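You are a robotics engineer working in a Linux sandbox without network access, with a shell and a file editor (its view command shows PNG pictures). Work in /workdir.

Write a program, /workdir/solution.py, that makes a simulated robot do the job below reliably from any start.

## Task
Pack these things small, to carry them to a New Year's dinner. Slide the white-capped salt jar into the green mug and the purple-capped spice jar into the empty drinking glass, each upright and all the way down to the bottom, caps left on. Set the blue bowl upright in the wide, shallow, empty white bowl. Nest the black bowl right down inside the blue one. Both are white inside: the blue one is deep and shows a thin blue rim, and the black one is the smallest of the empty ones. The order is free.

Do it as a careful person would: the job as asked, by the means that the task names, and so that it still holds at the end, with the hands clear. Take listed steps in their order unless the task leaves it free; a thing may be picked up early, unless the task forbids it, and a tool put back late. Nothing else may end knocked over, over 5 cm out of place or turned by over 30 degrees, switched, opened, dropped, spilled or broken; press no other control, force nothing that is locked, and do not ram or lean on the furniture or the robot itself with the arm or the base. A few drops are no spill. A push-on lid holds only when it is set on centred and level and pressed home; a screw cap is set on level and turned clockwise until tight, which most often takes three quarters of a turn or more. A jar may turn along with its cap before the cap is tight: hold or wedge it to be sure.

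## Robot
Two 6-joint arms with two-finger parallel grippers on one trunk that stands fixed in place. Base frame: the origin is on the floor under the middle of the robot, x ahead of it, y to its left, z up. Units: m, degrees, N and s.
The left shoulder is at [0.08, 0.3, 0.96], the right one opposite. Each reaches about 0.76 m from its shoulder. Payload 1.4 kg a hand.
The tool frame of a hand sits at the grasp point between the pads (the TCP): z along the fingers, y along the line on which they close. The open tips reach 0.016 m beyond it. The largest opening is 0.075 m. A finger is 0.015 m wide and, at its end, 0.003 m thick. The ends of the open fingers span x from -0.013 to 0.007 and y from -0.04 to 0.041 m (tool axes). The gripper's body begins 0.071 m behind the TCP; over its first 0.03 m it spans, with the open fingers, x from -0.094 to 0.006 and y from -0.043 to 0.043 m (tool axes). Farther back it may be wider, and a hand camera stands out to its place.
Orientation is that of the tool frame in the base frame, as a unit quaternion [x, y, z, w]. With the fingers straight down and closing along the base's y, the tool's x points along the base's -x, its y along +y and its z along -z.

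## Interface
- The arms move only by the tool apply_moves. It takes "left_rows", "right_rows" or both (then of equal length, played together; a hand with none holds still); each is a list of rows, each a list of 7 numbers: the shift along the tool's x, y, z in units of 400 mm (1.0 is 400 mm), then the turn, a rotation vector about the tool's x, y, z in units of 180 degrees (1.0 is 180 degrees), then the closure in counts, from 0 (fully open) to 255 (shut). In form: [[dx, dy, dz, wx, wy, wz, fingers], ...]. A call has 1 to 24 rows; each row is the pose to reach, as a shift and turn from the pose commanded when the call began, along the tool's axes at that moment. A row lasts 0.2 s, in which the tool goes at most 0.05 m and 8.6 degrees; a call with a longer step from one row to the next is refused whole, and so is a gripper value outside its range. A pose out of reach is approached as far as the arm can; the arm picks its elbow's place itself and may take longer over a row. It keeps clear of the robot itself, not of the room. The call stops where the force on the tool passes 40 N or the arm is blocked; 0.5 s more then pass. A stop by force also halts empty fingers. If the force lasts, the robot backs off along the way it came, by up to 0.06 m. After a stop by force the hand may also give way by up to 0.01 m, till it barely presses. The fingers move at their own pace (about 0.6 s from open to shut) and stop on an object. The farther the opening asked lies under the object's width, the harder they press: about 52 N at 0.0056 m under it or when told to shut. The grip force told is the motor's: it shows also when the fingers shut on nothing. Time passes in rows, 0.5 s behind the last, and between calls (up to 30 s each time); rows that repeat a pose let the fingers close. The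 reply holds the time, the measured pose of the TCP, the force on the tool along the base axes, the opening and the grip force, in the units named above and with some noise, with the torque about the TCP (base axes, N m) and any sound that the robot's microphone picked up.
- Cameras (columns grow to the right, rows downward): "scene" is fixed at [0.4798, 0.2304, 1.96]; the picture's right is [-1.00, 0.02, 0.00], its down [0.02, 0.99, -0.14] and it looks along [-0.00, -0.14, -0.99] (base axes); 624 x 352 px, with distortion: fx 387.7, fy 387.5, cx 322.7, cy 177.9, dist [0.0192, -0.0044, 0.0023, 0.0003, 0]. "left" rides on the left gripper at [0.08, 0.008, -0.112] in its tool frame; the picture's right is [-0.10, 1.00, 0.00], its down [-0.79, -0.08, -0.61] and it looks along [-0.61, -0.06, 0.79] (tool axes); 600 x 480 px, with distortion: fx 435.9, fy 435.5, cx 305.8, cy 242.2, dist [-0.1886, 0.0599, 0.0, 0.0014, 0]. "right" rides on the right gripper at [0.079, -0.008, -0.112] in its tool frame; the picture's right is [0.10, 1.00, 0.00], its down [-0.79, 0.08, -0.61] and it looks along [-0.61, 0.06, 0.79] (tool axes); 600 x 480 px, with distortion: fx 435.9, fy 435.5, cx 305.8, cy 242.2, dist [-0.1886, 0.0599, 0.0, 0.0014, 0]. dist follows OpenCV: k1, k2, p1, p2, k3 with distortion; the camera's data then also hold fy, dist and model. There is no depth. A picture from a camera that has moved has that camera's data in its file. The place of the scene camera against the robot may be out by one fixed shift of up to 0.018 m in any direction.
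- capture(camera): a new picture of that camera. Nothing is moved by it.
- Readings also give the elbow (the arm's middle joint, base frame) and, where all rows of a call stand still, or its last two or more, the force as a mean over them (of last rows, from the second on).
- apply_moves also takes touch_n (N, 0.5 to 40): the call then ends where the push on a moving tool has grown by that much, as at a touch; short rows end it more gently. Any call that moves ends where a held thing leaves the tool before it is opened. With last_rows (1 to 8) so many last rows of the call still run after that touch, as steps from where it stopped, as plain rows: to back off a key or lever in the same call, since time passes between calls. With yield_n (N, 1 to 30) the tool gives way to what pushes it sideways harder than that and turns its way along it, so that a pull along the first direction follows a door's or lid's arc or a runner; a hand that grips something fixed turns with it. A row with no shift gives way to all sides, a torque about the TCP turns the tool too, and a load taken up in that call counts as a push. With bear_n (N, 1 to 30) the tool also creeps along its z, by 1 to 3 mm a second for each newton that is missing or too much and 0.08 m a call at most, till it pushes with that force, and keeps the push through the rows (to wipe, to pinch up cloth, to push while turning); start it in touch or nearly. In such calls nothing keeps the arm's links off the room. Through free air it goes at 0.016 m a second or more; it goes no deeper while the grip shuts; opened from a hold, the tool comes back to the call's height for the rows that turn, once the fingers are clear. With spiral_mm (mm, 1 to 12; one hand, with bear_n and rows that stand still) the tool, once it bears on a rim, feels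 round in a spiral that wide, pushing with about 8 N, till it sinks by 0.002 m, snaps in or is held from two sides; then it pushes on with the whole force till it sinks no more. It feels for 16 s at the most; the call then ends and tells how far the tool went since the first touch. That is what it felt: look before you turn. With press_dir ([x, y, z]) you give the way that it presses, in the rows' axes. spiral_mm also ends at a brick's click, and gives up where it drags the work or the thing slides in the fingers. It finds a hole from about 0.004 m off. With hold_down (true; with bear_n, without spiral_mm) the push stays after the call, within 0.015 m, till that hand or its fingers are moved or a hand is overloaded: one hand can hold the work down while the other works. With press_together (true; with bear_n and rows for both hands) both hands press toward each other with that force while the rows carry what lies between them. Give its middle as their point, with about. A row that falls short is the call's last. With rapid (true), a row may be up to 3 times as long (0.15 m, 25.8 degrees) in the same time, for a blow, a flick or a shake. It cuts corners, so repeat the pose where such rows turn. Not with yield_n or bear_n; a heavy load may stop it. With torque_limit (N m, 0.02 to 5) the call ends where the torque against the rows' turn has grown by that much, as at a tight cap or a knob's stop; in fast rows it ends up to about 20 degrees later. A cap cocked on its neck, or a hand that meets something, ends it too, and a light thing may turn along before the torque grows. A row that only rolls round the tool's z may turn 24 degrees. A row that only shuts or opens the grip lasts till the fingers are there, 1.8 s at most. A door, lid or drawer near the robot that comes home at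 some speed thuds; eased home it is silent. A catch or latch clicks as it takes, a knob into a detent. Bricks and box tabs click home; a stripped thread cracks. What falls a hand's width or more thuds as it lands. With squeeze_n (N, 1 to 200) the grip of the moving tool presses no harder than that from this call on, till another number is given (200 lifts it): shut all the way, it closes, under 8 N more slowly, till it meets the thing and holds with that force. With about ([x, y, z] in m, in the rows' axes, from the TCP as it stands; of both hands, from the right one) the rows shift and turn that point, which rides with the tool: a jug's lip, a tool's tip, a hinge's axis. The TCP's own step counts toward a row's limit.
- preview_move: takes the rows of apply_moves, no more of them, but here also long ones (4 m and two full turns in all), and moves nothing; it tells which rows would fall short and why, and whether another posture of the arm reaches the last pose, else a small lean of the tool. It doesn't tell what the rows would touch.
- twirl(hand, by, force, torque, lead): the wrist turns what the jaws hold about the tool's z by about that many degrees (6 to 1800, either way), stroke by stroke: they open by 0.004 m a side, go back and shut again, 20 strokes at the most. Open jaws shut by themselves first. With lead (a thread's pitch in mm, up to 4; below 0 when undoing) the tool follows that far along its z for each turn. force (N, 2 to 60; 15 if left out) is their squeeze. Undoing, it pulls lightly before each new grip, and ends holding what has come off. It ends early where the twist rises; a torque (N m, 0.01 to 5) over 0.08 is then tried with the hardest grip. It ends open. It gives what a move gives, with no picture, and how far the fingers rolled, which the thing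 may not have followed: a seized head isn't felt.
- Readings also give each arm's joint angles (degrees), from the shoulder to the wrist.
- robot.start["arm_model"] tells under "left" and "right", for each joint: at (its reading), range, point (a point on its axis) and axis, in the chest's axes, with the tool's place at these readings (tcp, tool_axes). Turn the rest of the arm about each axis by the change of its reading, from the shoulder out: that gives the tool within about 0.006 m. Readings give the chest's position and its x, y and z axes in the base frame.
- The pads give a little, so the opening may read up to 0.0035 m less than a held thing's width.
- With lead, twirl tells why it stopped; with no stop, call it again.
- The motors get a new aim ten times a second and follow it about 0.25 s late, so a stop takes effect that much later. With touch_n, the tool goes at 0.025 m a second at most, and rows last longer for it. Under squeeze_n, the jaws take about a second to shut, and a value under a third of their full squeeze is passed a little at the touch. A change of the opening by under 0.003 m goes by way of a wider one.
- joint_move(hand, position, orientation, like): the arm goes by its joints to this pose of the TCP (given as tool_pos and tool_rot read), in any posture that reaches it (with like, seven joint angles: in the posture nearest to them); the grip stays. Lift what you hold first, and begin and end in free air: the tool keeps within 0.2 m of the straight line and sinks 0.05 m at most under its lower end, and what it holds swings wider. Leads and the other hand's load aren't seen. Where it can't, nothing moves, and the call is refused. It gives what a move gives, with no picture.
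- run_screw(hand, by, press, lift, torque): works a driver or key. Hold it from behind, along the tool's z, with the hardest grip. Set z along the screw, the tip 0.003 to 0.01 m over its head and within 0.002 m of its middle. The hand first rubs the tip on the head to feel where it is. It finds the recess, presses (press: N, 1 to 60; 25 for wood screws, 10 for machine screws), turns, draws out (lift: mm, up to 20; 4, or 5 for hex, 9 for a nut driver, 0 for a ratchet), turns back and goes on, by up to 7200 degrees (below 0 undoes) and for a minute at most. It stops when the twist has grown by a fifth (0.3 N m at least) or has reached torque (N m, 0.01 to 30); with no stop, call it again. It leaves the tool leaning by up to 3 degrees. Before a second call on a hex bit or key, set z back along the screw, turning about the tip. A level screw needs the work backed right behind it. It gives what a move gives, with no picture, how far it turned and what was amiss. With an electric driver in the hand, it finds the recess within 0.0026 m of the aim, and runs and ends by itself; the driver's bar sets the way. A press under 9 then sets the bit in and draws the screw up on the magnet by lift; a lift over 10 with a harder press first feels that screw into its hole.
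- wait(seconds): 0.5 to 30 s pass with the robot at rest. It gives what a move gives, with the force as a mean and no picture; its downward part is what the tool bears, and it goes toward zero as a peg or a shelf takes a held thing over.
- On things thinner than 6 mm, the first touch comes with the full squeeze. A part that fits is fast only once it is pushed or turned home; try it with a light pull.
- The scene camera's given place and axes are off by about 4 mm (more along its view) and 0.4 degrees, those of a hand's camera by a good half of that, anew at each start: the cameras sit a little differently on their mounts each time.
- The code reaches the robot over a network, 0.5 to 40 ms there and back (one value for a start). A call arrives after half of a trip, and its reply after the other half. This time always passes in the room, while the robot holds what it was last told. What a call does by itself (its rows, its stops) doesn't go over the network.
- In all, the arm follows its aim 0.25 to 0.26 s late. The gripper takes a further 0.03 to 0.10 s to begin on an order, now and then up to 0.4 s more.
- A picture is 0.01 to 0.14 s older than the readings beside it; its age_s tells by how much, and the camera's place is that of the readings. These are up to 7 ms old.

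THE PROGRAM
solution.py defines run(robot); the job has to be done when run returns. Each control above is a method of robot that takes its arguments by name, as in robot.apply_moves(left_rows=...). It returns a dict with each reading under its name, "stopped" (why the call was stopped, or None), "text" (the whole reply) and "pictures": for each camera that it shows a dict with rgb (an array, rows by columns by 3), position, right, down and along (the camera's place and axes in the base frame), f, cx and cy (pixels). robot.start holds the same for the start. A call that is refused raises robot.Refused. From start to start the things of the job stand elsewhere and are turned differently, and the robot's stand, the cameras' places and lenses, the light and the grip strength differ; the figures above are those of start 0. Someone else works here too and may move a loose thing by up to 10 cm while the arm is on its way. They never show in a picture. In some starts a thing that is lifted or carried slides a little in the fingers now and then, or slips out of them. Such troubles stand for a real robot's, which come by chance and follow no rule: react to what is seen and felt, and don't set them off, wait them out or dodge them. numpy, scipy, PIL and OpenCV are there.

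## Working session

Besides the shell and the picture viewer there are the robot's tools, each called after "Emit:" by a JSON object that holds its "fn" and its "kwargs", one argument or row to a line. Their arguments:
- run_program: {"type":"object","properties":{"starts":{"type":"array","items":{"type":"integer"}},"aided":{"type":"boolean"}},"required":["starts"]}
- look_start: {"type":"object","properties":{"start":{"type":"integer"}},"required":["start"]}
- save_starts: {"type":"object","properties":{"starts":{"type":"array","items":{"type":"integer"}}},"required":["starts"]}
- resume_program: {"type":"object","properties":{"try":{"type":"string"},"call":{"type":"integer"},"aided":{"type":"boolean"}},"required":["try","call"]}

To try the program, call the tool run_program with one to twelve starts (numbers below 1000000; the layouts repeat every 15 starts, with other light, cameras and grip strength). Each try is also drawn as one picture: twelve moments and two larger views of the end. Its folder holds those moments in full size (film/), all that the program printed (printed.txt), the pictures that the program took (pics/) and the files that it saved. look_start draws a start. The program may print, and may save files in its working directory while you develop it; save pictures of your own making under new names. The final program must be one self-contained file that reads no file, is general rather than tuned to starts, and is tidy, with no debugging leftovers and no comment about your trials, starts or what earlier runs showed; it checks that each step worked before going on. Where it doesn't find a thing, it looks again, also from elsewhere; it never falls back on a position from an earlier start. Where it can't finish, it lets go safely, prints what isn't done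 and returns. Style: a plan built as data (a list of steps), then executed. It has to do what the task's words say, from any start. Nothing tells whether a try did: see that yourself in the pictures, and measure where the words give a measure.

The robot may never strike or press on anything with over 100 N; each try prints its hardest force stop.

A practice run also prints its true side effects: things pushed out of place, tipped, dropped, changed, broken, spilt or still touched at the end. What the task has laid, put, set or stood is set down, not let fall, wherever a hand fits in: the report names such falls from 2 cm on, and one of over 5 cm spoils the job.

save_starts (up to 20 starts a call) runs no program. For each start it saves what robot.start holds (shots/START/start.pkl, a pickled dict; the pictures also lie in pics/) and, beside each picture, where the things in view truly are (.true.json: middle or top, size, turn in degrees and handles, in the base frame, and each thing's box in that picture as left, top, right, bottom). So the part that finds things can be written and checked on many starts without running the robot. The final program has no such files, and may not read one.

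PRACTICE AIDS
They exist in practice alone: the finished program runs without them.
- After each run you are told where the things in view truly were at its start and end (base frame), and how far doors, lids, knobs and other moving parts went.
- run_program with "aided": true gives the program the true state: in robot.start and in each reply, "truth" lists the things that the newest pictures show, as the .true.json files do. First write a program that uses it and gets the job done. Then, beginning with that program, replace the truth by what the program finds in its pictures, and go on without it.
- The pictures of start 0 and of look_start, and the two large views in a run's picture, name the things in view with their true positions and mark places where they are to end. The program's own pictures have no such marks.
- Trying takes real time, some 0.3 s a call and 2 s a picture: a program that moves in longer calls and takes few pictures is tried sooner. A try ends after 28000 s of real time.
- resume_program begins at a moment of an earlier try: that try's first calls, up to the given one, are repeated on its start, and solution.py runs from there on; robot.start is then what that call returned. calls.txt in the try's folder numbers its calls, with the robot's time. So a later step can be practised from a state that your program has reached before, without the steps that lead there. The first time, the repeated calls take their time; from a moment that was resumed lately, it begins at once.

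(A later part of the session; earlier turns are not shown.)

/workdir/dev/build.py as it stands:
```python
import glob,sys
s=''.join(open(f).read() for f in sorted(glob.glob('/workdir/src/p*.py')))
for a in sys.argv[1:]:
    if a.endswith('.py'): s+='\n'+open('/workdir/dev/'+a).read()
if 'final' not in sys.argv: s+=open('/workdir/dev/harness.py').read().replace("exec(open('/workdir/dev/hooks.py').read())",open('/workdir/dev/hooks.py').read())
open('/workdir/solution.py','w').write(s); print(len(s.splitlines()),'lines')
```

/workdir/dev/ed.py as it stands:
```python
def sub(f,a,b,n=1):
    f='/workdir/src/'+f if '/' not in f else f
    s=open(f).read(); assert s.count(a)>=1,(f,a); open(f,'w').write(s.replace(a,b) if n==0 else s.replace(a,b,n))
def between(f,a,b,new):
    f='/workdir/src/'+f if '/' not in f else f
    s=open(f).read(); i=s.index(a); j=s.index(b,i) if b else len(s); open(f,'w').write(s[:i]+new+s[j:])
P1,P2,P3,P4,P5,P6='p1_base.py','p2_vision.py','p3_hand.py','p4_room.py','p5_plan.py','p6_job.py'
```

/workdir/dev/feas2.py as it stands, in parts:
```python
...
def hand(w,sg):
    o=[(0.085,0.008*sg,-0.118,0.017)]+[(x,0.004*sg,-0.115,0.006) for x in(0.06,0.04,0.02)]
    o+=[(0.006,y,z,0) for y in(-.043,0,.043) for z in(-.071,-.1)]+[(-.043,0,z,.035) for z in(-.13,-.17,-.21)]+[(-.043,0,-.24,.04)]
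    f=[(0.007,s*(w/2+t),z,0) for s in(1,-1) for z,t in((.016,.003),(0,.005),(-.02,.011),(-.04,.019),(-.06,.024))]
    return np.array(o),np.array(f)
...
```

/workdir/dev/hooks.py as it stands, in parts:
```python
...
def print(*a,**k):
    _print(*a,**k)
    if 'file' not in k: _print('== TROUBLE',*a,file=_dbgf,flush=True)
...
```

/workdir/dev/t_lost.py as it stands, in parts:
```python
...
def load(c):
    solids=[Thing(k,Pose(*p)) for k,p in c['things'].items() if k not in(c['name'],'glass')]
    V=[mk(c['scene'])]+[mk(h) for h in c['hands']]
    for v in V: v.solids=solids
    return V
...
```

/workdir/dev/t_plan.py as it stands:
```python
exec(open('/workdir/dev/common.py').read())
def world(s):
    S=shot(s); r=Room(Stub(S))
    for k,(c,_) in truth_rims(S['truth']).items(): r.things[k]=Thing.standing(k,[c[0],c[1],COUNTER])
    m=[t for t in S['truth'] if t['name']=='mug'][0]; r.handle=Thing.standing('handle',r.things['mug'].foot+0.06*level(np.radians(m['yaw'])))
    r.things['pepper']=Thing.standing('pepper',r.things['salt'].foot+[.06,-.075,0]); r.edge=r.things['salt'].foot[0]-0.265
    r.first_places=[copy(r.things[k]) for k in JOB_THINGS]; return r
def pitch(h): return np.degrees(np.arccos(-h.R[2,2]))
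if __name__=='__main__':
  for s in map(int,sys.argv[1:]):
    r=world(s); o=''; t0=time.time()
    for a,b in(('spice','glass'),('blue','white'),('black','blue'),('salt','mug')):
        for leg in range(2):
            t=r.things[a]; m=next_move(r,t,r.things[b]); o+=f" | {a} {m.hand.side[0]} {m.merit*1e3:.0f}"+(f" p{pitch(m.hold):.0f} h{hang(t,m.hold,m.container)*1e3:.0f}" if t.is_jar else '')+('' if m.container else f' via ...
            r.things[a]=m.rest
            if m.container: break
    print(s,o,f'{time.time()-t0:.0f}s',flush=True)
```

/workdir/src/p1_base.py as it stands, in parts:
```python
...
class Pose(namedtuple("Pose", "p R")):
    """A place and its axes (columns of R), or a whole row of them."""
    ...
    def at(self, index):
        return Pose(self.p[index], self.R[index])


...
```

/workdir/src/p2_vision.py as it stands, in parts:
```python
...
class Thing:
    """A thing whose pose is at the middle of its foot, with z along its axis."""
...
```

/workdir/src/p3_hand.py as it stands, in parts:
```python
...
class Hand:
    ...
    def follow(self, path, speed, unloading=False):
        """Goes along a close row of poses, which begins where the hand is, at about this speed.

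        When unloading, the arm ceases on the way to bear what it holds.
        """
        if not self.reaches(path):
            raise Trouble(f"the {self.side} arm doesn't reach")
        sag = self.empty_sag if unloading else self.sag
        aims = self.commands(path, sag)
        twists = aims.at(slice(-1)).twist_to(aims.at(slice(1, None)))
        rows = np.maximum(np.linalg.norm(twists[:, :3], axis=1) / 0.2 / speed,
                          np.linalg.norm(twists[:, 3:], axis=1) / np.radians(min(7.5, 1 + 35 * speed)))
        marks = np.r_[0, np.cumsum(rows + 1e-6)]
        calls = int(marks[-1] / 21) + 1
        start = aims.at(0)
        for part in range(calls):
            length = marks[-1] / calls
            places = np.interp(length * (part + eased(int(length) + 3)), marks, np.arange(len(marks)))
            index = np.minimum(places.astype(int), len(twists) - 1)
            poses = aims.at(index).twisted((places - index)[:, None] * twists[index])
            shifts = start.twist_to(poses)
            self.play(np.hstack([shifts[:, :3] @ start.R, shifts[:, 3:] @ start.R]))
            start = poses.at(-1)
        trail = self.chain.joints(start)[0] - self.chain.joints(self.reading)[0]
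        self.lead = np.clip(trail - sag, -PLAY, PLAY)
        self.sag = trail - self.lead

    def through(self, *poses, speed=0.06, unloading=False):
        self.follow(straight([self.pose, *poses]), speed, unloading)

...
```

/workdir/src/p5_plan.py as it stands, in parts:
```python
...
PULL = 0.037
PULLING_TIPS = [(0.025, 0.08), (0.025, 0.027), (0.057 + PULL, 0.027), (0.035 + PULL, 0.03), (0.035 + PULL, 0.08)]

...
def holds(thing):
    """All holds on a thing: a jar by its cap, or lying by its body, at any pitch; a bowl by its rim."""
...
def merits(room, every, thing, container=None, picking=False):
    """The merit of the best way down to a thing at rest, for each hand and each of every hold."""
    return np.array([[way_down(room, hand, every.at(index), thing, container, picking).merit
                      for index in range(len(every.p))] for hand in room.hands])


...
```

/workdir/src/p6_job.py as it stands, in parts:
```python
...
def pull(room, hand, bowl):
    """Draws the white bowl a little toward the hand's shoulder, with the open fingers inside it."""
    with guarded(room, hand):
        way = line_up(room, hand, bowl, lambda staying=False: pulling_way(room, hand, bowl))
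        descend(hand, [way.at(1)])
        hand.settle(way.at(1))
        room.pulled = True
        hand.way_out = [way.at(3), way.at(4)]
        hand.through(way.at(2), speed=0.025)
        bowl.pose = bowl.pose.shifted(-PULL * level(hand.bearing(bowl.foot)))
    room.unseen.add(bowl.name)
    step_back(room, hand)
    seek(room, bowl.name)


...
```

```bash
cd /workdir && grep -n -B22 -A22 "held back" runs/017_start14/debug.txt | grep -v "^[0-9]*-       [a-z]*[0-9]*/" | cut -c1-180
```

```text
447-       miss [0.  0.7 3.1] [ 0.1 -0.9  0.2] sag [ 0.4 -0.7  0.1 -3.  -0.9 -0.1]
448-    settled [0.  0.7 3.1] [ 0.1 -0.9  0.2] sag [ 0.4 -0.7  0.1 -3.  -0.9 -0.1]
449-LOOK   hand [-0.2  0.3 -0.6] grip [ 0.9  1.6 -0.3] [-0.2  0.2  0.9] score 0.99 salt[4.5 6.2 1.7]tilt1.4/2 mug[ 6.2  7.  -0. ]
451-== place 
452-    route foot z [ 30.  30.  38.  38.  38.  62. 119. 121. 119.] tilt [ 1.  1.  0.  0.  0.  3.  7. 10. 14.]
453-  #295 r n14 t427 d[-56.41 114.91 220.43] p[ 714.4 -171.6 1074.5] F[-8.6, -1.9, -2.9] w51.5 g50.2   
454-LOOK   hand [ 0.8 -2.5 -1.3] grip [ 0.  0. -0.] [-0.  0.  0.] score 0.98 salt[ 3.1  6.6 -0.6]tilt4.7/4 mug[6.  7.3 0. ]
456-    route foot z [ 80.  92. 111. 119. 118. 118. 119. 121. 122.] tilt [ 5.  3.  2.  0.  0.  2.  6.  9. 13.]
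457-  #298 r n8 t430 d[-40.21  68.59  66.26] p[ 771.8  -93.3 1119.2] F[0.5, 0.4, 1.2] w51.5 g50.0   
458-  #299 r n3 t431 d[ 1.95 -4.56 -2.26] p[ 772.6  -93.2 1101.6] F[6.8, 0.7, 0.0] w51.5 g50.4   
459-       miss [-0.7 -3.6 10.4] [ 0.2 -0.7 -0.2] sag [ 0.2 -1.3  0.9 -2.8 -0.4 -0.3]
460-  #300 r n3 t432 d[-10.93  -3.52   0.14] p[ 773.1  -96.3 1101.4] F[0.8, 1.0, -2.6] w51.5 g49.3   
461-       miss [-1.2 -0.5 10.6] [ 0.4 -1.1 -0.1] sag [ 0.2 -1.8  0.5 -2.8 -0.4 -0.3]
462-  #301 r n4 t434 d[-12.67  -1.04   0.62] p[ 770.9  -97.  1113. ] F[10.2, 2.7, -0.9] w51.5 g50.2   
463-       miss [ 1.   0.2 -1. ] [-0.2 -0.1 -0.1] sag [ 0.2 -1.8  0.  -2.8 -0.4 -0.3]
464-    settled [ 1.   0.2 -1. ] [-0.2 -0.1 -0.1] sag [ 0.2 -1.8  0.  -2.8 -0.4 -0.3]
465-LOOK   hand [0. 0. 0.] grip [ 0.  0. -0.] [0. 0. 0.] score 0.96 salt[2.2 2.  1.3]tilt13.9/13 mug[5.9 7.4 0. ]
467-  #304 r n6 t437 d[26.74  1.24 -0.54] p[ 771.3  -97.7 1110.4] F[4.8, 2.2, 0.8] w51.5 g50.3   
468-       miss [  2.5   1.5 -13.3] [-0.4  1.2  0.2] sag [ 0.2 -0.6 -0.5 -2.2 -0.4 -0.3]
469:== TROUBLE the right hand is held back on its way down
470-  #305 r n3 t438 d[-8.77  1.9   0.35] p[ 771.   -96.1 1116.4] F[-5.8, -1.8, -3.2] w51.5 g50.2   
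471-       miss [-0.1 -0.9 -3.4] [-0.   0.1 -0. ] sag [ 0.2 -0.6  0.  -2.8 -0.4 -0.3]
472-    settled [-0.1 -0.9 -3.4] [-0.   0.1 -0. ] sag [ 0.2 -0.6  0.  -2.8 -0.4 -0.3]
473-== place 
474-    route foot z [124. 130. 124. 117. 116. 119. 123. 127. 130. 126.] tilt [14. 11.  6.  1.  0.  2.  5.  8. 12. 14.]
475-  #306 r n5 t439 d[ 9.4  -2.48  1.26] p[ 772.9  -95.8 1111. ] F[0.5, 0.4, -0.5] w51.5 g49.9   
476-       miss [ 0.  -1.5  1.2] [-0.   0.1 -0.4] sag [ 0.1 -0.6  0.  -2.6 -0.4 -0.4]
477-    settled [ 0.  -1.5  1.2] [-0.   0.1 -0.4] sag [ 0.1 -0.6  0.  -2.6 -0.4 -0.4]
478-LOOK   hand [0. 0. 0.] grip [0. 0. 0.] [-0.  0. -0.] score 0.94 salt[3.2 2.8 0.2]tilt14.1/13 mug[6.  7.5 0. ]
480-  #309 r n5 t442 d[17.28  1.   -0.07] p[ 777.7  -95.2 1094.3] F[-10.2, -3.4, -2.0] w51.5 g49.6   
481-       miss [-2.2 -0.5  1.9] [ 0.2 -0.1  0.2] sag [ 0.1 -0.7  1.2 -2.8 -0.3 -0.4]
482-  #310 r n6 t444 d[24.91  1.15 -2.18] p[ 777.8  -94.7 1074.2] F[-2.8, 0.5, 0.0] w51.5 g49.7   
483-       miss [ 0.4 -1.   7.2] [ 0.1 -0.7 -0.3] sag [ 0.1 -0.7  1.  -2.5 -0.3 -0.4]
484-  #311 r n4 t445 d[12.62 -1.94  2.58] p[ 782.3  -94.2 1056.7] F[-15.5, -4.6, -2.6] w51.5 g50.0   
485-       miss [-0.9 -0.5  9.2] [ 0.2 -1.  -0.1] sag [ 0.  -0.7  1.  -2.5 -0.3 -0.5]
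486-  #312 r n4 t446 d[15.71  0.99  2.14] p[ 783.4  -93.  1041.4] F[-4.7, -1.5, 0.1] w51.5 g50.3   
487-       miss [ 1.1 -0.8  8.9] [ 0.3 -0.8 -0. ] sag [-0.  -0.4 -0.9 -1.8 -0.3 -0.5]
488-  #313 r n4 t448 d[11.04 -0.33  4.6 ] p[ 789.2  -93.8 1032. ] F[4.4, 1.9, -0.8] w51.5 g50.3   
489-       miss [-0.2  1.3 -1.1] [ 0.2  0.2 -0.1] sag [-0.  -0.2 -1.2 -1.6 -0.3 -0.5]
490-  #314 r n8 t450 d[23.79 10.24 -0.71] p[ 789.4  -89.8 1019.8] F[0.8, -0.8, 1.0] w51.5 g50.0   
491-       miss [-0.4 -2.7 -5.9] [-0.5  0.9  0.3] sag [ 0.4 -0.3  1.2 -1.2 -1.  -0.1]
```

```bash
cd /workdir && python3 - <<'EOF'
exec(open('dev/ed.py').read())
sub(P6,'''        hand.way_out = [way.at(3), way.at(4)]
        hand.through(way.at(2), speed=0.025)
        bowl.pose''','''        hand.empty_sag, hand.way_out = hand.sag, [way.at(4)]
        for _ in range(2):
            hand.through(way.at(2), speed=0.025)
        hand.through(way.at(3), unloading=True)
        bowl.pose''')
sub(P5,'(0.025, 0.027), (0.057 + PULL, 0.027), (0.035 + PULL, 0.03), (0.035 + PULL, 0.08)','(0.025, 0.025), (0.054 + PULL, 0.025), (0.03 + PULL, 0.03), (0.03 + PULL, 0.08)')
sub(P3,"When unloading, the arm ceases on the way to bear what it holds.","When unloading, the arm ceases on the way to bear its load.")
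EOF
cat > dev/d1.py <<'EOF'
DROPS={'blue':(0.05,0.3),'black':(0.06,0.5),'spice':(0.07,0.3),'salt':(0.06,0.2)}
EOF
python3 dev/build.py d1.py
```

```text
2061 lines
```

Emit:
{"fn": "run_program", "kwargs": {
  "starts": [44,16,17],
  "aided": true
}}

```text
start 44: the program ran to its end; ended at 616 s after 429 calls; force stops 0; side effects: none; picture: runs/018_start44/film.png
truly, at the start (base frame, m): coarse salt jar middle [0.715, -0.24, 0.954], turned -90.0 degrees; mug middle [0.779, -0.088, 0.961], turned 159.0 degrees; garlic powder jar middle [0.758, 0.042, 0.957], turned 146.0 degrees; tumbler middle [0.685, 0.19, 0.96], turned -153.0 degrees; noodle bowl middle [0.541, -0.241, 0.956], turned 76.0 degrees; pasta bowl middle [0.58, 0.01, 0.936], turned -90.0 degrees; cereal bowl middle [0.536, 0.362, 0.948], turned -73.0 degrees; top drawer middle [0.678, -0.299, 0.784], slid to 0.0 (shut 0.0, open 0.475); oven mode dial middle [0.417, -0.68, 0.812], turned to 0.0 degrees (shut 0.0, open 270.0); pan cupboard door middle [0.479, 0.191, 0.513], turned to 0.0 degrees (shut 0.0, open 108.0); coarse salt cap middle [0.715, -0.24, 0.989], turned -90.0 degrees; second drawer middle [0.678, -0.299, 0.639], slid to 0.0 (shut 0.0, open 0.475)
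truly, at the end (base frame, m): coarse salt jar middle [0.805, -0.091, 0.961], turned -85.0 degrees; mug middle [0.782, -0.088, 0.961], turned 163.0 degrees; garlic powder jar middle [0.758, 0.042, 0.957], turned 146.0 degrees; tumbler middle [0.685, 0.188, 0.96], turned -150.0 degrees; noodle bowl middle [0.557, 0.075, 0.963], turned 116.0 degrees; pasta bowl middle [0.561, 0.074, 0.936], turned -91.0 degrees; cereal bowl middle [0.556, 0.074, 0.972], turned -63.0 degrees
truly, parts that move: top drawer slides from 0 (shut) to 475 (open) mm: 0 at the start, 0 to 0 on the way, 0 at the end; oven mode dial turns from 0 (shut) to 270 (open) degrees: 0 at the start, 0 to 0 on the way, 0 at the end; pan cupboard door turns from 0 (shut) to 108 (open) degrees: 0 at the start, 0 to 0 on the way, 0 at the end; second drawer slides from 0 (shut) to 475 (open) mm: 0 at the start, 0 to 0 on the way, 0 at the end; pepper mill crank turns from 0 (shut) to 360 (open) degrees: 0 at the start, 0 to 0 on the way, 0 at the end; rear left burner knob turns from 0 (shut) to 150 (open) degrees: 0 at the start, 0 to 0 on the way, 0 at the end; front left burner knob turns from 0 (shut) to 150 (open) degrees: 0 at the start, 0 to 0 on the way, 0 at the end
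the white bowl has moved
right arm: the blue bowl has slipped out
left arm: the black bowl has slipped out
right arm: the salt jar has slipped out
Not done: the spice jar isn't seen in the drinking glass.

start 16: the program ran to its end; ended at 1261 s after 748 calls; force stops 0; side effects: none; picture: runs/018_start16/film.png
truly, at the start (base frame, m): coarse salt jar middle [0.665, -0.09, 0.954], turned -90.0 degrees; mug middle [0.733, 0.039, 0.961], turned 47.0 degrees; garlic powder jar middle [0.703, 0.242, 0.957], turned 118.0 degrees; tumbler middle [0.659, 0.507, 0.96], turned -89.0 degrees; noodle bowl middle [0.495, -0.076, 0.956], turned -84.0 degrees; pasta bowl middle [0.507, 0.168, 0.936], turned 85.0 degrees; cereal bowl middle [0.5, 0.472, 0.948], turned -140.0 degrees; top drawer middle [0.628, -0.149, 0.784], slid to 0.0 (shut 0.0, open 0.475); pan cupboard door middle [0.429, 0.341, 0.513], turned to 0.0 degrees (shut 0.0, open 108.0); garlic powder cap middle [0.703, 0.242, 0.995], turned 118.0 degrees; coarse salt cap middle [0.665, -0.09, 0.989], turned -90.0 degrees; second drawer middle [0.628, -0.149, 0.639], slid to 0.0 (shut 0.0, open 0.475); black pepper jar middle [0.725, -0.165, 0.957], turned -70.0 degrees
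truly, at the end (base frame, m): coarse salt jar middle [0.728, 0.025, 0.961], turned -53.0 degrees; mug middle [0.734, 0.039, 0.961], turned 48.0 degrees; garlic powder jar middle [0.642, 0.447, 0.934], turned -112.0 degrees; tumbler middle [0.659, 0.507, 0.96], turned -89.0 degrees; noodle bowl middle [0.51, 0.175, 0.963], turned -6.0 degrees; pasta bowl middle [0.508, 0.169, 0.936], turned 83.0 degrees; cereal bowl middle [0.512, 0.176, 0.972], turned 170.0 degrees; teaspoon middle [0.545, -0.541, 0.921], turned -90.0 degrees; rice glass middle [0.54, -0.65, 0.96], turned -90.0 degrees
truly, parts that move: top drawer slides from 0 (shut) to 475 (open) mm: 0 at the start, 0 to 0 on the way, 0 at the end; pan cupboard door turns from 0 (shut) to 108 (open) degrees: 0 at the start, 0 to 0 on the way, 0 at the end; second drawer slides from 0 (shut) to 475 (open) mm: 0 at the start, 0 to 0 on the way, 0 at the end; oven mode dial turns from 0 (shut) to 270 (open) degrees: 0 at the start, 0 to 0 on the way, 0 at the end; pepper mill crank turns from 0 (shut) to 360 (open) degrees: 0 at the start, 0 to 0 on the way, 0 at the end; rear left burner knob turns from 0 (shut) to 150 (open) degrees: 0 at the start, 0 to 0 on the way, 0 at the end; kitchen scale tare button slides from 0 (shut) to 2 (open) mm: -0 at the start, -0 to -0 on the way, -0 at the end; front left burner knob turns from 0 (shut) to 150 (open) degrees: 0 at the start, 0 to 0 on the way, 0 at the end
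left arm: the spice jar has slipped out
left arm: the blue bowl has slipped out
left arm: the black bowl has slipped out
right arm: the salt jar has slipped out
the salt jar has moved
the salt jar has moved
the salt jar has moved
the salt jar has moved
the salt jar has moved
the salt jar has moved
the salt jar has moved
the salt jar has moved
the salt jar has moved
the salt jar has moved
Not done: the spice jar isn't seen in the drinking glass.

start 17: the program ran to its end; ended at 643 s after 483 calls; force stops 0; side effects: none; picture: runs/018_start17/film.png
truly, at the start (base frame, m): coarse salt jar middle [0.665, -0.29, 0.954], turned -90.0 degrees; mug middle [0.714, -0.156, 0.961], turned -159.0 degrees; garlic powder jar middle [0.704, 0.131, 0.957], turned -4.0 degrees; tumbler middle [0.635, 0.268, 0.96], turned -2.0 degrees; noodle bowl middle [0.52, -0.37, 0.956], turned 89.0 degrees; pasta bowl middle [0.497, -0.101, 0.936], turned -84.0 degrees; cereal bowl middle [0.469, 0.215, 0.948], turned 168.0 degrees; top drawer middle [0.628, -0.349, 0.784], slid to 0.0 (shut 0.0, open 0.475); coarse salt cap middle [0.665, -0.29, 0.989], turned -90.0 degrees; second drawer middle [0.628, -0.349, 0.639], slid to 0.0 (shut 0.0, open 0.475); pan cupboard door middle [0.429, 0.141, 0.513], turned to 0.0 degrees (shut 0.0, open 108.0); black pepper jar middle [0.725, -0.365, 0.957], turned -70.0 degrees; black pepper cap middle [0.725, -0.365, 0.995], turned -70.0 degrees; garlic powder cap middle [0.704, 0.131, 0.995], turned -4.0 degrees
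truly, at the end (base frame, m): coarse salt jar middle [0.737, -0.147, 0.961], turned -45.0 degrees; mug middle [0.716, -0.157, 0.961], turned -158.0 degrees; garlic powder jar middle [0.63, 0.27, 0.969], turned -75.0 degrees; tumbler middle [0.635, 0.268, 0.96], turned -2.0 degrees; noodle bowl middle [0.498, -0.099, 0.963], turned -148.0 degrees; pasta bowl middle [0.497, -0.1, 0.936], turned -85.0 degrees; cereal bowl middle [0.498, -0.099, 0.971], turned 152.0 degrees
truly, parts that move: top drawer slides from 0 (shut) to 475 (open) mm: 0 at the start, 0 to 0 on the way, 0 at the end; second drawer slides from 0 (shut) to 475 (open) mm: 0 at the start, 0 to 0 on the way, 0 at the end; pan cupboard door turns from 0 (shut) to 108 (open) degrees: 0 at the start, 0 to 0 on the way, 0 at the end; rear left burner knob turns from 0 (shut) to 150 (open) degrees: 0 at the start, 0 to 0 on the way, 0 at the end; pepper mill crank turns from 0 (shut) to 360 (open) degrees: 0 at the start, 0 to 0 on the way, 0 at the end; kitchen scale tare button slides from 0 (shut) to 2 (open) mm: -0 at the start, -0 to -0 on the way, -0 at the end; oven mode dial turns from 0 (shut) to 270 (open) degrees: 0 at the start, 0 to 0 on the way, 0 at the end; front left burner knob turns from 0 (shut) to 150 (open) degrees: 0 at the start, 0 to 0 on the way, 0 at the end
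left arm: the spice jar has slipped out
right arm: the blue bowl has slipped out
left arm: the black bowl has slipped out
right arm: the salt jar has slipped out
right arm: the salt jar has slipped out
the salt jar has moved
the salt jar has moved
```

```bash
cd /workdir && echo 44; grep -E "MOVE|TROUBLE|== (pull|seek|DROP)|^   foot" runs/018_start44/debug.txt | cut -c1-170 | head -40; echo 16;  grep -E "MOVE|TROUBLE|== (pull|seek|DROP)|^   foot" runs/018_start16/debug.txt | cut -c1-170 | head -70
```

```text
44
MOVE spice ('left', 'merit', 0, 'pitch', 81, 'glass', array([0.69, 0.19, 0.93]), array([0., 0., 1.]))
MOVE spice ('left', 'merit', 0, 'pitch', 81, 'glass', array([0.69, 0.19, 0.93]), array([0., 0., 1.]))
MOVE spice ('left', 'merit', 6, 'pitch', 75, 'glass', array([0.69, 0.19, 0.93]), array([0., 0., 1.]))
== pull 
== TROUBLE the white bowl has moved
== seek white
   foot white  (array([569.7,  74.5, 914.3]), 'tilt', 0.1, 'in', None, ['89/91', '129/135'])
MOVE spice ('left', 'merit', 0, 'pitch', 84, 'glass', array([0.69, 0.19, 0.93]), array([0., 0., 1.]))
MOVE spice ('left', 'merit', 0, 'pitch', 78, 'glass', array([0.69, 0.19, 0.93]), array([0., 0., 1.]))
MOVE spice ('left', 'merit', 0, 'pitch', 78, 'glass', array([0.69, 0.19, 0.93]), array([0., 0., 1.]))
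MOVE blue ('right', 'merit', 25, 'pitch', 31, 'white', array([0.57, 0.07, 0.92]), array([0., 0., 1.]))
== DROP blue at [589. -71. 987.]
== TROUBLE right arm: the blue bowl has slipped out
== seek blue
   foot blue  (array([ 590.1, -118.5,  914.7]), 'tilt', 0.2, 'in', None, ['68/96', '108/129'])
MOVE blue ('right', 'merit', 25, 'pitch', 31, 'white', array([0.57, 0.08, 0.92]), array([0., 0., 1.]))
== seek blue
   foot blue  (array([565.1,  78.7, 920.9]), 'tilt', 0.2, 'in', 'white', ['52/80', '187/201'])
MOVE black ('left', 'merit', 25, 'pitch', 9, 'blue', array([0.57, 0.08, 0.94]), array([0., 0., 1.]))
== DROP black at [ 581.  222. 1026.]
== TROUBLE left arm: the black bowl has slipped out
== seek black
   foot black  (array([583.4, 221. , 931.6]), 'tilt', 27.8, 'in', None, ['53/83', '205/207'])
MOVE black ('left', 'merit', 24, 'pitch', 9, 'blue', array([0.56, 0.08, 0.94]), array([0., 0., 1.]))
== seek black
   foot black  (array([563.3,  77. , 939.4]), 'tilt', 0.2, 'in', 'blue', ['69/69', '137/207'])
MOVE salt ('right', 'merit', 5, 'pitch', 66, None, array([ 0.51, -0.29,  0.91]), array([0., 0., 1.]))
== seek salt
   foot salt  (array([ 511.3, -286.3,  914.9]), 'tilt', 0.0, 'in', None, ['26/26', '74/79'])
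MOVE salt ('right', 'merit', 5, 'pitch', 84, 'mug', array([ 0.81, -0.09,  0.92]), array([0., 0., 1.]))
== DROP salt at [ 727. -177.  979.]
== TROUBLE right arm: the salt jar has slipped out
== seek salt
   foot salt  (array([ 728.8, -177.2,  913.6]), 'tilt', 0.0, 'in', None, ['27/27', '81/84'])
MOVE salt ('right', 'merit', 4, 'pitch', 69, None, array([ 0.51, -0.29,  0.91]), array([0., 0., 1.]))
== seek salt
   foot salt  (array([ 511.2, -288.9,  915. ]), 'tilt', 0.0, 'in', None, ['26/26', '77/81'])
MOVE salt ('right', 'merit', 5, 'pitch', 84, 'mug', array([ 0.81, -0.09,  0.92]), array([0., 0., 1.]))
== seek salt
   foot salt  (array([813.5, -91.1, 920.2]), 'tilt', 0.0, 'in', 'mug', ['27/27', '48/48'])
16
MOVE spice ('left', 'merit', 20, 'pitch', 72, 'glass', array([0.67, 0.51, 0.93]), array([0., 0., 1.]))
== DROP spice at [715. 422. 988.]
== TROUBLE left arm: the spice jar has slipped out
== seek spice
   foot spice UNSEEN (array([712.1, 439.7, 914. ]), 'tilt', 0.0, 'in', None, ['1/26', '0/111'])
   foot spice UNSEEN (array([712.1, 439.7, 914. ]), 'tilt', 0.0, 'in', None, ['1/26', '0/72'])
   foot spice UNSEEN (array([712.1, 439.7, 914. ]), 'tilt', 0.0, 'in', None, ['1/26', '0/0'])
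   foot spice UNSEEN (array([712.1, 439.7, 914. ]), 'tilt', 0.0, 'in', None, ['1/26', '0/65'])
   foot spice UNSEEN (array([712.1, 439.7, 914. ]), 'tilt', 0.0, 'in', None, ['1/26', '0/0'])
MOVE blue ('left', 'merit', 25, 'pitch', 31, 'white', array([0.52, 0.17, 0.92]), array([0., 0., 1.]))
== DROP blue at [522.  20. 984.]
== TROUBLE left arm: the blue bowl has slipped out
== seek blue
   foot blue  (array([454.6,  34. , 943.1]), 'tilt', 57.9, 'in', None, ['83/110', '66/88'])
MOVE blue ('right', 'merit', 25, 'pitch', 31, 'white', array([0.52, 0.17, 0.92]), array([0., 0., 1.]))
== seek blue
   foot blue  (array([518.9, 181.7, 921.3]), 'tilt', 0.1, 'in', 'white', ['66/92', '203/203'])
MOVE black ('left', 'merit', 25, 'pitch', 9, 'blue', array([0.52, 0.18, 0.94]), array([0., 0., 1.]))
== DROP black at [ 539.  333. 1022.]
== TROUBLE left arm: the black bowl has slipped out
== seek black
   foot black  (array([534.5, 327.6, 927.4]), 'tilt', 21.0, 'in', None, ['65/80', '208/208'])
MOVE black ('left', 'merit', 25, 'pitch', 9, 'blue', array([0.52, 0.18, 0.94]), array([0., 0., 1.]))
== seek black
   foot black  (array([519.2, 180.6, 938.9]), 'tilt', 0.2, 'in', 'blue', ['74/74', '156/207'])
MOVE salt ('right', 'merit', 13, 'pitch', 63, None, array([ 0.46, -0.12,  0.91]), array([0., 0., 1.]))
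== seek salt
   foot salt  (array([ 466.4, -117.9,  915.5]), 'tilt', 0.0, 'in', None, ['41/48', '74/79'])
MOVE salt ('right', 'merit', 13, 'pitch', 84, 'mug', array([0.73, 0.03, 0.92]), array([0., 0., 1.]))
== DROP salt at [636. -32. 976.]
== TROUBLE right arm: the salt jar has slipped out
== seek salt
   foot salt  (array([637. , -31.7, 914. ]), 'tilt', 0.0, 'in', None, ['31/31', '80/84'])
MOVE salt ('right', 'merit', 13, 'pitch', 60, None, array([ 0.46, -0.12,  0.91]), array([0., 0., 1.]))
== TROUBLE the salt jar has moved
== seek salt
   foot salt  (array([635.9, -34. , 914.5]), 'tilt', 0.0, 'in', None, ['31/31', '77/80'])
MOVE salt ('right', 'merit', 13, 'pitch', 60, None, array([ 0.46, -0.12,  0.91]), array([0., 0., 1.]))
== TROUBLE the salt jar has moved
== seek salt
   foot salt  (array([636.6, -33.1, 914.3]), 'tilt', 0.0, 'in', None, ['31/31', '76/79'])
MOVE salt ('right', 'merit', 13, 'pitch', 60, None, array([ 0.46, -0.12,  0.91]), array([0., 0., 1.]))
== TROUBLE the salt jar has moved
== seek spice
   foot spice UNSEEN (array([712.1, 439.7, 914. ]), 'tilt', 0.0, 'in', None, ['2/26', '0/110'])
   foot spice UNSEEN (array([712.1, 439.7, 914. ]), 'tilt', 0.0, 'in', None, ['2/26', '1/72'])
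   foot spice UNSEEN (array([712.1, 439.7, 914. ]), 'tilt', 0.0, 'in', None, ['2/26', '0/0'])
   foot spice  (array([690.4, 439. , 933.3]), 'tilt', 90.4, 'in', None, ['51/93', '72/134'])
MOVE spice ('left', 'merit', 0, 'pitch', 90, None, array([ 0.45, -0.12,  0.91]), array([0., 0., 1.]))
== seek salt
   foot salt  (array([636.4, -34.4, 914.3]), 'tilt', 0.0, 'in', None, ['30/30', '77/80'])
MOVE salt ('right', 'merit', 13, 'pitch', 60, None, array([ 0.46, -0.12,  0.91]), array([0., 0., 1.]))
== TROUBLE the salt jar has moved
== seek salt
   foot salt  (array([636.8, -32.8, 913.5]), 'tilt', 0.0, 'in', None, ['31/31', '77/80'])
MOVE salt ('right', 'merit', 13, 'pitch', 60, None, array([ 0.46, -0.12,  0.91]), array([0., 0., 1.]))
== TROUBLE the salt jar has moved
== seek salt
   foot salt  (array([636.8, -32.6, 912.6]), 'tilt', 0.0, 'in', None, ['31/31', '76/79'])
MOVE salt ('right', 'merit', 13, 'pitch', 60, None, array([ 0.46, -0.12,  0.91]), array([0., 0., 1.]))
== TROUBLE the salt jar has moved
== seek salt
   foot salt  (array([634.1, -29.3, 912.8]), 'tilt', 0.0, 'in', None, ['18/31', '32/79'])
MOVE salt ('right', 'merit', 13, 'pitch', 60, None, array([ 0.46, -0.12,  0.91]), array([0., 0., 1.]))
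== TROUBLE the salt jar has moved
== seek salt
   foot salt  (array([637.1, -31. , 911.9]), 'tilt', 0.0, 'in', None, ['31/31', '76/79'])
MOVE salt ('right', 'merit', 13, 'pitch', 60, None, array([ 0.46, -0.12,  0.91]), array([0., 0., 1.]))
== TROUBLE the salt jar has moved
MOVE spice ('left', 'merit', 0, 'pitch', 90, None, array([ 0.45, -0.12,  0.91]), array([0., 0., 1.]))
```

```bash
cd /workdir && grep -n -B8 -A3 -m2 "the salt jar has moved" runs/018_start16/debug.txt | cut -c1-260; echo; grep -n -B5 -m2 "the salt jar has moved" runs/018_start17/debug.txt | cut -c1-260; grep -n -A14 -m1 "== seek spice" runs/018_start16/debug.txt | cut -c1-200; ls runs/018_start16 | grep -E "f\.jpg" | head -20 | tr '\n' ' '
```

```text
594-LOOK  UNSEEN {'spice'} hand [ 0.5 -0.9  0.1] salt[10.7  3.8 -0.2] mug[12.   5.1  0.7]
595-       whi48/91 blu38/93 bla70/71 sal31/31 spi1/26 mug37/45 gla32/48 pep27/27 || sal46/46 mug159/182 pep39/45
596-  #397 r n6 t564 d[ 11.05 107.61  50.27] p[ 627.6  -40.8 1045. ] F[-4.4, -2.1, -2.1] w74.7 g0.0   
597-  #398 r n3 t565 d[6.03 1.79 0.6 ] p[ 625.7  -40.2 1040.1] F[-6.7, -3.8, -3.0] w74.7 g0.0   
598-       miss [-1.2  0.3 -0.5] [-0.1  0.2 -0.1] sag [ 0.1 -0.6  1.  -0.9  0.3 -0. ]
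599-    settled [-1.2  0.3 -0.5] [-0.1  0.2 -0.1] sag [ 0.1 -0.6  1.  -0.9  0.3 -0. ]
600-LOOK {'salt'} UNSEEN {'spice'} hand [ 0.9  1.  -1.3] salt[120.   61.7   7.3] mug[11.9  5.   0.9]
601-       whi49/91 blu39/93 bla70/71 sal16/28 spi0/26 mug37/45 gla34/48 pep27/27 || sal0/33 mug171/227
602:== TROUBLE the salt jar has moved
603-  #401 r n2 t566 d[0. 0. 0.] p[ 625.7  -40.1 1040.2] F[-7.5, -3.1, -2.5] w74.7 g0.1   
604-  #402 r n20 t571 d[ 172.72 -203.12 -535.49] p[ 216.8 -456.  1157.9] F[1.9, 0.3, 2.8] w74.7 g0.1   
605-  #403 r n2 t572 d[0. 0. 0.] p[ 216.8 -456.  1157.9] F[1.3, 0.4, 1.8] w74.7 g0.1   
--
627-       miss [-3.4 -1.   4.3] [-0.1  0.  -0. ] sag [ 0.  -1.5  2.  -1.6  0.1  0.1]
628-  #420 r n3 t613 d[-1.03  0.69 -5.34] p[ 624.4  -40.4 1035.2] F[6.0, 3.2, 1.4] w74.7 g0.2   
629-       miss [-0.9 -0.4  5.6] [ 0.1 -0.3  0. ] sag [ 0.1 -2.   2.  -1.2  0.1  0.1]
630-  #421 r n3 t614 d[-7.35  0.34 -4.59] p[ 622.3  -41.6 1039.9] F[-4.6, -2.0, -3.7] w74.7 g0.1   
631-       miss [1.1 0.8 0.9] [ 0.1 -0.4  0. ] sag [ 0.1 -2.   2.  -1.2  0.1  0.1]
632-    settled [1.1 0.8 0.9] [ 0.1 -0.4  0. ] sag [ 0.1 -2.   2.  -1.2  0.1  0.1]
633-LOOK {'salt'} UNSEEN {'spice'} hand [ 0.1  0.9 -1.3] salt[120.   61.8   7.6] mug[11.8  5.2  1.1]
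634-       whi48/91 blu38/93 bla71/71 sal16/28 spi2/26 mug37/45 gla33/48 pep27/27 || sal0/34 mug182/228
635:== TROUBLE the salt jar has moved
636-  #424 r n2 t615 d[0. 0. 0.] p[ 622.3  -41.5 1040.3] F[-0.1, 0.5, -1.4] w74.7 g0.0   
637-  #425 r n20 t620 d[ 173.43 -202.06 -525.47] p[ 211.1 -454.9 1157.2] F[1.9, 0.6, 1.9] w74.7 g0.0   
638-  #426 r n2 t621 d[0. 0. 0.] p[ 210.9 -454.6 1157.1] F[3.0, 0.5, 1.2] w74.7 g0.0   

589-       whi61/91 blu29/77 bla60/60 sal28/28 spi26/26 mug31/46 gla31/48 pep27/27 || sal53/53 pep16/44
590-  #392 r n6 t520 d[ 15.77 101.04  64.57] p[ 681.5 -264.3 1041.5] F[-6.8, -0.1, -1.5] w74.8 g0.1   
591-    settled [ 0.9  1.2 -1.8] [-0.  -0.1 -0.5] sag [-0.3 -0.6  0.9 -1.3  0.4 -0.2]
592-LOOK {'salt'}  hand [-0.2 -0.1 -1. ] salt[ 65.1 102.1   7.5] mug[ 4.9 -3.1  1. ]
593-       whi61/91 blu29/77 bla60/60 sal15/27 spi26/26 mug33/46 gla29/48 pep27/27 || mug70/74
594:== TROUBLE the salt jar has moved
--
623-       miss [-2.8  1.7 -4.2] [0.1 0.6 0.2] sag [-0.5 -0.2  0.7 -0.5  0.7  0. ]
624-  #417 r n5 t555 d[23.08  3.14  4.67] p[ 682.9 -260.7 1004.7] F[-0.5, -0.4, 2.9] w74.8 g0.0   
625-       miss [-0.2 -2.9  3.2] [-0.3 -0.3 -0.8] sag [-0.5 -0.2  0.7 -0.5  0.6  0. ]
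626-LOOK {'salt'}  hand [ 0.2  0.2 -0. ] salt[ 64.9 101.8   7.6] mug[ 4.7 -3.3  1.1]
627-       whi58/91 blu29/77 bla60/60 sal16/27 spi26/26 mug32/46 gla33/48 pep27/27 || mug91/98
628:== TROUBLE the salt jar has moved
104:== seek spice
105-  #82 l n12 t125 d[-110.02 -261.4   200.67] p[ 540.9  399.3 1082.4] F[1.1, 0.8, 2.4] w74.7 g0.1   
106-  #83 l n2 t126 d[0. 0. 0.] p[ 540.9  399.4 1082.3] F[-1.1, 0.1, 0.6] w74.7 g0.1   
107-LOOK  UNSEEN {'spice'} hand [-0.6  1.4  0.2] spice[70.1 -7.3 23. ]tilt0.0/90 glass[ 9.7  6.4 -0.3]
108-       whi89/91 blu65/79 sal30/30 spi2/26 mug37/45 gla35/48 pep27/27 || bla15/16 spi0/111 gla85/140
109-EXAMINED spice[70.1 -7.3 23. ]tilt0.0/90
110-   foot spice UNSEEN (array([712.1, 439.7, 914. ]), 'tilt', 0.0, 'in', None, ['1/26', '0/111'])
111-  #86 l n2 t131 d[0. 0. 0.] p[ 541.   399.1 1082.1] F[-1.5, 0.2, 0.5] w74.7 g0.1   
112-  #87 l n12 t134 d[ 170.72  101.38 -281.17] p[ 215.   448.6 1154.8] F[0.3, 0.8, 3.7] w74.7 g0.1   
113-  #88 l n2 t135 d[0. 0. 0.] p[ 214.9  448.7 1154.8] F[0.8, 0.0, 1.3] w74.7 g0.1   
114-  #89 r n16 t138 d[120.33 447.95 -23.26] p[ 462.1  -73.3 1093.6] F[-7.3, -5.0, -5.8] w75.0 g0.1   
115-  #90 r n2 t139 d[0. 0. 0.] p[ 462.1  -73.2 1093.8] F[-3.1, -3.0, -3.1] w75.0 g0.1   
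116-LOOK  UNSEEN {'spice'} hand [ 0.2 -1.1  0.9] spice[70.1 -7.3 23. ]tilt0.0/90 glass[9.6 6.6 0.4]
117-       whi91/91 blu43/48 bla56/74 sal30/30 spi2/26 mug36/45 gla32/48 pep27/27 || whi80/82 blu65/85 sal45/45 spi0/72 mug155/155 gla22/57 pep28/28
118-EXAMINED spice[70.1 -7.3 23. ]tilt0.0/90
look085hf.jpg look085sf.jpg look092hf.jpg look092sf.jpg look099hf.jpg look099sf.jpg look106hf.jpg look106sf.jpg look113hf.jpg look113sf.jpg look154hf.jpg look154sf.jpg look206hf.jpg look206sf.jpg look245hf.jpg look245sf.jpg look301hf.jpg look301sf.jpg look351hf.jpg look351sf.jpg 
```

```bash
cd /workdir && python3 - <<'EOF'
import cv2,numpy as np
a=[cv2.imread(f'runs/018_start16/{n}') for n in('look400s.jpg','look400h.jpg','look085sf.jpg','look085hf.jpg')]
cv2.imwrite('view/a.png',np.vstack([np.hstack(a[:2]),np.hstack(a[2:])]))
EOF
```

```text
(no output)
```

View /workdir/view/a.png

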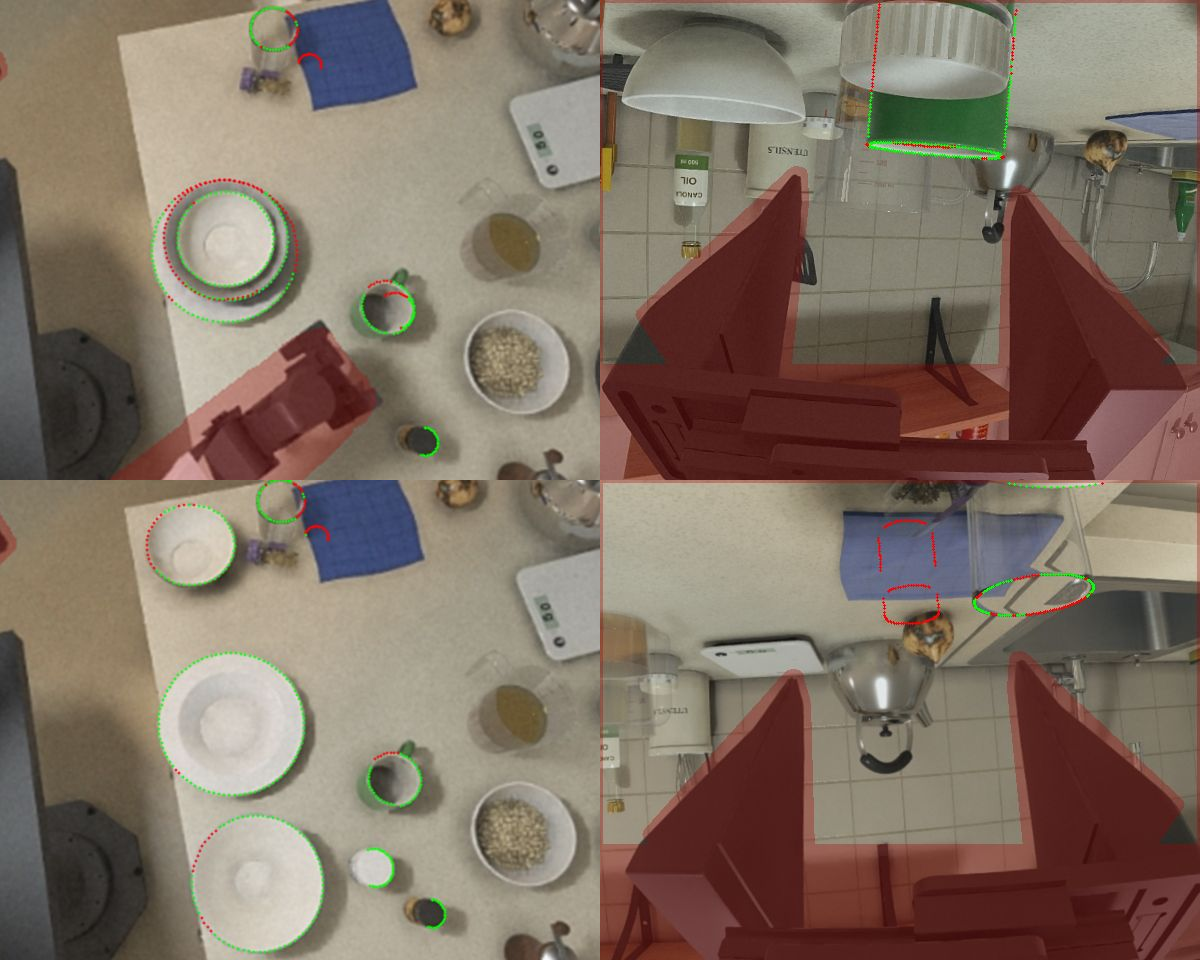

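```bash
cd /workdir && cat > dev/t_hollow.py <<'EOF'
exec(open('/workdir/dev/t_plan.py').read().split("if __name__")[0])
r=world(14); t=r.things['spice']; H=holds(t); w=r.things['white']; f0=w.foot
print([round(pitch(H.at(i))) for i in range(8,19)])
def show(tag): print(tag,(merits(r,H,t,picking=True)*1e3).round().astype(int)[:,8:].tolist())
solid=Thing.distance
def hol(self,points,hollow=False):
    d=solid(self,points,hollow)
    if self.name=='white' and not hollow: d=np.maximum(d,solid(self,points,True)-self.shape.floor)
    return d
for tag,f in (('solid',solid),('hollow',hol)):
    Thing.distance=f
    for sh in ((0,0),(-.01,.064),(0.02,0),(0.01,.04),(0,-.05),(0,.09)):
        w.pose=Pose(f0+[*sh,0],np.eye(3)); show(f'{tag} {sh}')
w.pose=Pose(f0+[0,2,0],np.eye(3)); show('gone')
print(np.degrees(r.hands[0].chain.limits))
EOF
python3 dev/t_hollow.py
```

```text
[60, 63, 66, 69, 72, 75, 78, 81, 84, 87, 90]
solid (0, 0) [[-33, -22, -12, -2, -2, -1, 0, 0, -5, 0, -1], [-65, -54, -44, -34, -25, -17, -9, -3, -3, -4, -1]]
solid (-0.01, 0.064) [[-33, -22, -12, -2, -2, -1, 0, 0, -6, 0, -1], [-65, -54, -44, -34, -25, -17, -9, -3, -3, -4, -1]]
solid (0.02, 0) [[-33, -22, -12, -2, -2, -1, 0, 0, -5, 0, -1], [-65, -54, -44, -34, -25, -17, -9, -3, -3, -4, -1]]
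solid (0.01, 0.04) [[-33, -22, -12, -2, -2, -1, 0, 0, -6, 0, -1], [-65, -54, -44, -34, -25, -17, -9, -3, -3, -4, -1]]
solid (0, -0.05) [[-33, -22, -12, -2, 5, 7, 6, 2, -5, 0, -1], [-65, -54, -44, -34, -25, -17, -9, -3, -3, -4, -1]]
solid (0, 0.09) [[-33, -22, -12, -2, -2, -1, 0, 0, -6, 0, -1], [-65, -54, -44, -34, -25, -17, -9, -3, -3, -4, -1]]
hollow (0, 0) [[-33, -22, -12, -2, -2, -1, 0, 0, -5, 0, -1], [-65, -54, -44, -34, -25, -17, -9, -3, -3, -4, -1]]
hollow (-0.01, 0.064) [[-33, -22, -12, -2, 0, -1, 0, 0, -6, 0, -1], [-65, -54, -44, -34, -25, -17, -9, -3, -3, -4, -1]]
hollow (0.02, 0) [[-33, -22, -12, -2, -2, -1, 0, 0, -5, 0, -1], [-65, -54, -44, -34, -25, -17, -9, -3, -3, -4, -1]]
hollow (0.01, 0.04) [[-33, -22, -12, -2, 5, 2, 0, 0, -6, 0, -1], [-65, -54, -44, -34, -25, -17, -9, -3, -3, -4, -1]]
hollow (0, -0.05) [[-33, -22, -12, -2, 5, 7, 6, 2, -5, 0, -1], [-65, -54, -44, -34, -25, -17, -9, -3, -3, -4, -1]]
hollow (0, 0.09) [[-33, -22, -12, -2, 4, 0, 0, 0, -6, 0, -1], [-65, -54, -44, -34, -25, -17, -9, -3, -3, -4, -1]]
gone [[-33, -22, -12, -2, 7, 7, 7, 2, -5, 0, -1], [-65, -54, -44, -34, -25, -17, -9, -3, -3, -4, -1]]
[[-120.    120.  ]
 [ -88.    118.  ]
 [ -11.77  161.23]
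 [ -74.24  101.76]
 [ -88.     88.  ]
 [-117.38  118.62]]
```

```bash
cd /workdir && cat > dev/t_moved.py <<'EOF'
import pickle,glob,numpy as np,os
for d in sorted(glob.glob('/workdir/runs/*')):
    if not os.path.exists(d+'/log.pkl'): continue
    D=pickle.load(open(d+'/log.pkl','rb')); last={t['name']:np.array(t['centre']) for t in D['start'].get('truth') or []}; held=False; out=[]; tips=[]; since={}
    for i,(n,kw,r) in enumerate(D['log']):
        if 'left_tool_pos' in r: tips.append((i,np.array(r['left_tool_pos']),np.array(r['right_tool_pos']),min(r['left_grip_width'],r['right_grip_width'])))
        for t in r.get('truth') or []:
            c=np.array(t['centre']); k=t['name']
            if k in last and 'cap' not in k and np.linalg.norm(c-last[k])>0.02:
                T=[x for x in tips if x[0]>=since.get(k,0)]
                near=min([min(np.linalg.norm(x[1]-last[k]),np.linalg.norm(x[2]-last[k])) for x in T]+[9]); w=min([x[3] for x in T]+[1])
                if w>0.07: out.append(f"{k} #{i} {last[k][:2]} d{((c-last[k])*1e3).round()[:2]}")
            last[k]=c; since[k]=i
    if len(D['log'])>40: print(os.path.basename(d),len(D['log']),out)
    del D
EOF
python3 dev/t_moved.py | grep -v "\[\]" | cut -c1-220; ls -d runs/* | wc -l
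```

```text
43Traceback (most recent call last):
  File "/workdir/dev/t_moved.py", line 5, in <module>
    for i,(n,kw,r) in enumerate(D['log']):
          ^^^^^^^^
ValueError: too many values to unpack (expected 3)
```

```bash
cd /workdir && sed -i "s/for d in sorted(glob.glob('\/workdir\/runs\/\*')):/for d in sorted(glob.glob('\/workdir\/runs\/*'))[6:]:/" dev/t_moved.py && python3 dev/t_moved.py | cut -c1-220 | awk '{ if ($0 ~ /\[\]$/) n++; else print } END {print n, "without"}'
```

```text
008_start1 141 ['noodle bowl #90 [ 0.495 -0.076] d[ -5. -78.]']
010_start2 124 ['noodle bowl #93 [ 0.52 -0.37] d[-11. -52.]']
011_start15 290 ['noodle bowl #95 [ 0.505 -0.168] d[  7. -63.]']
011_start22 226 ['noodle bowl #32 [ 0.458 -0.129] d[-1. 53.]']
016_start14 288 ['cereal bowl #119 [0.536 0.362] d[ 35. -25.]', 'cereal bowl #120 [0.571 0.337] d[ 26. -19.]']
018_start44 429 ['pasta bowl #53 [0.58 0.01] d[-18.  64.]']
25 without
```

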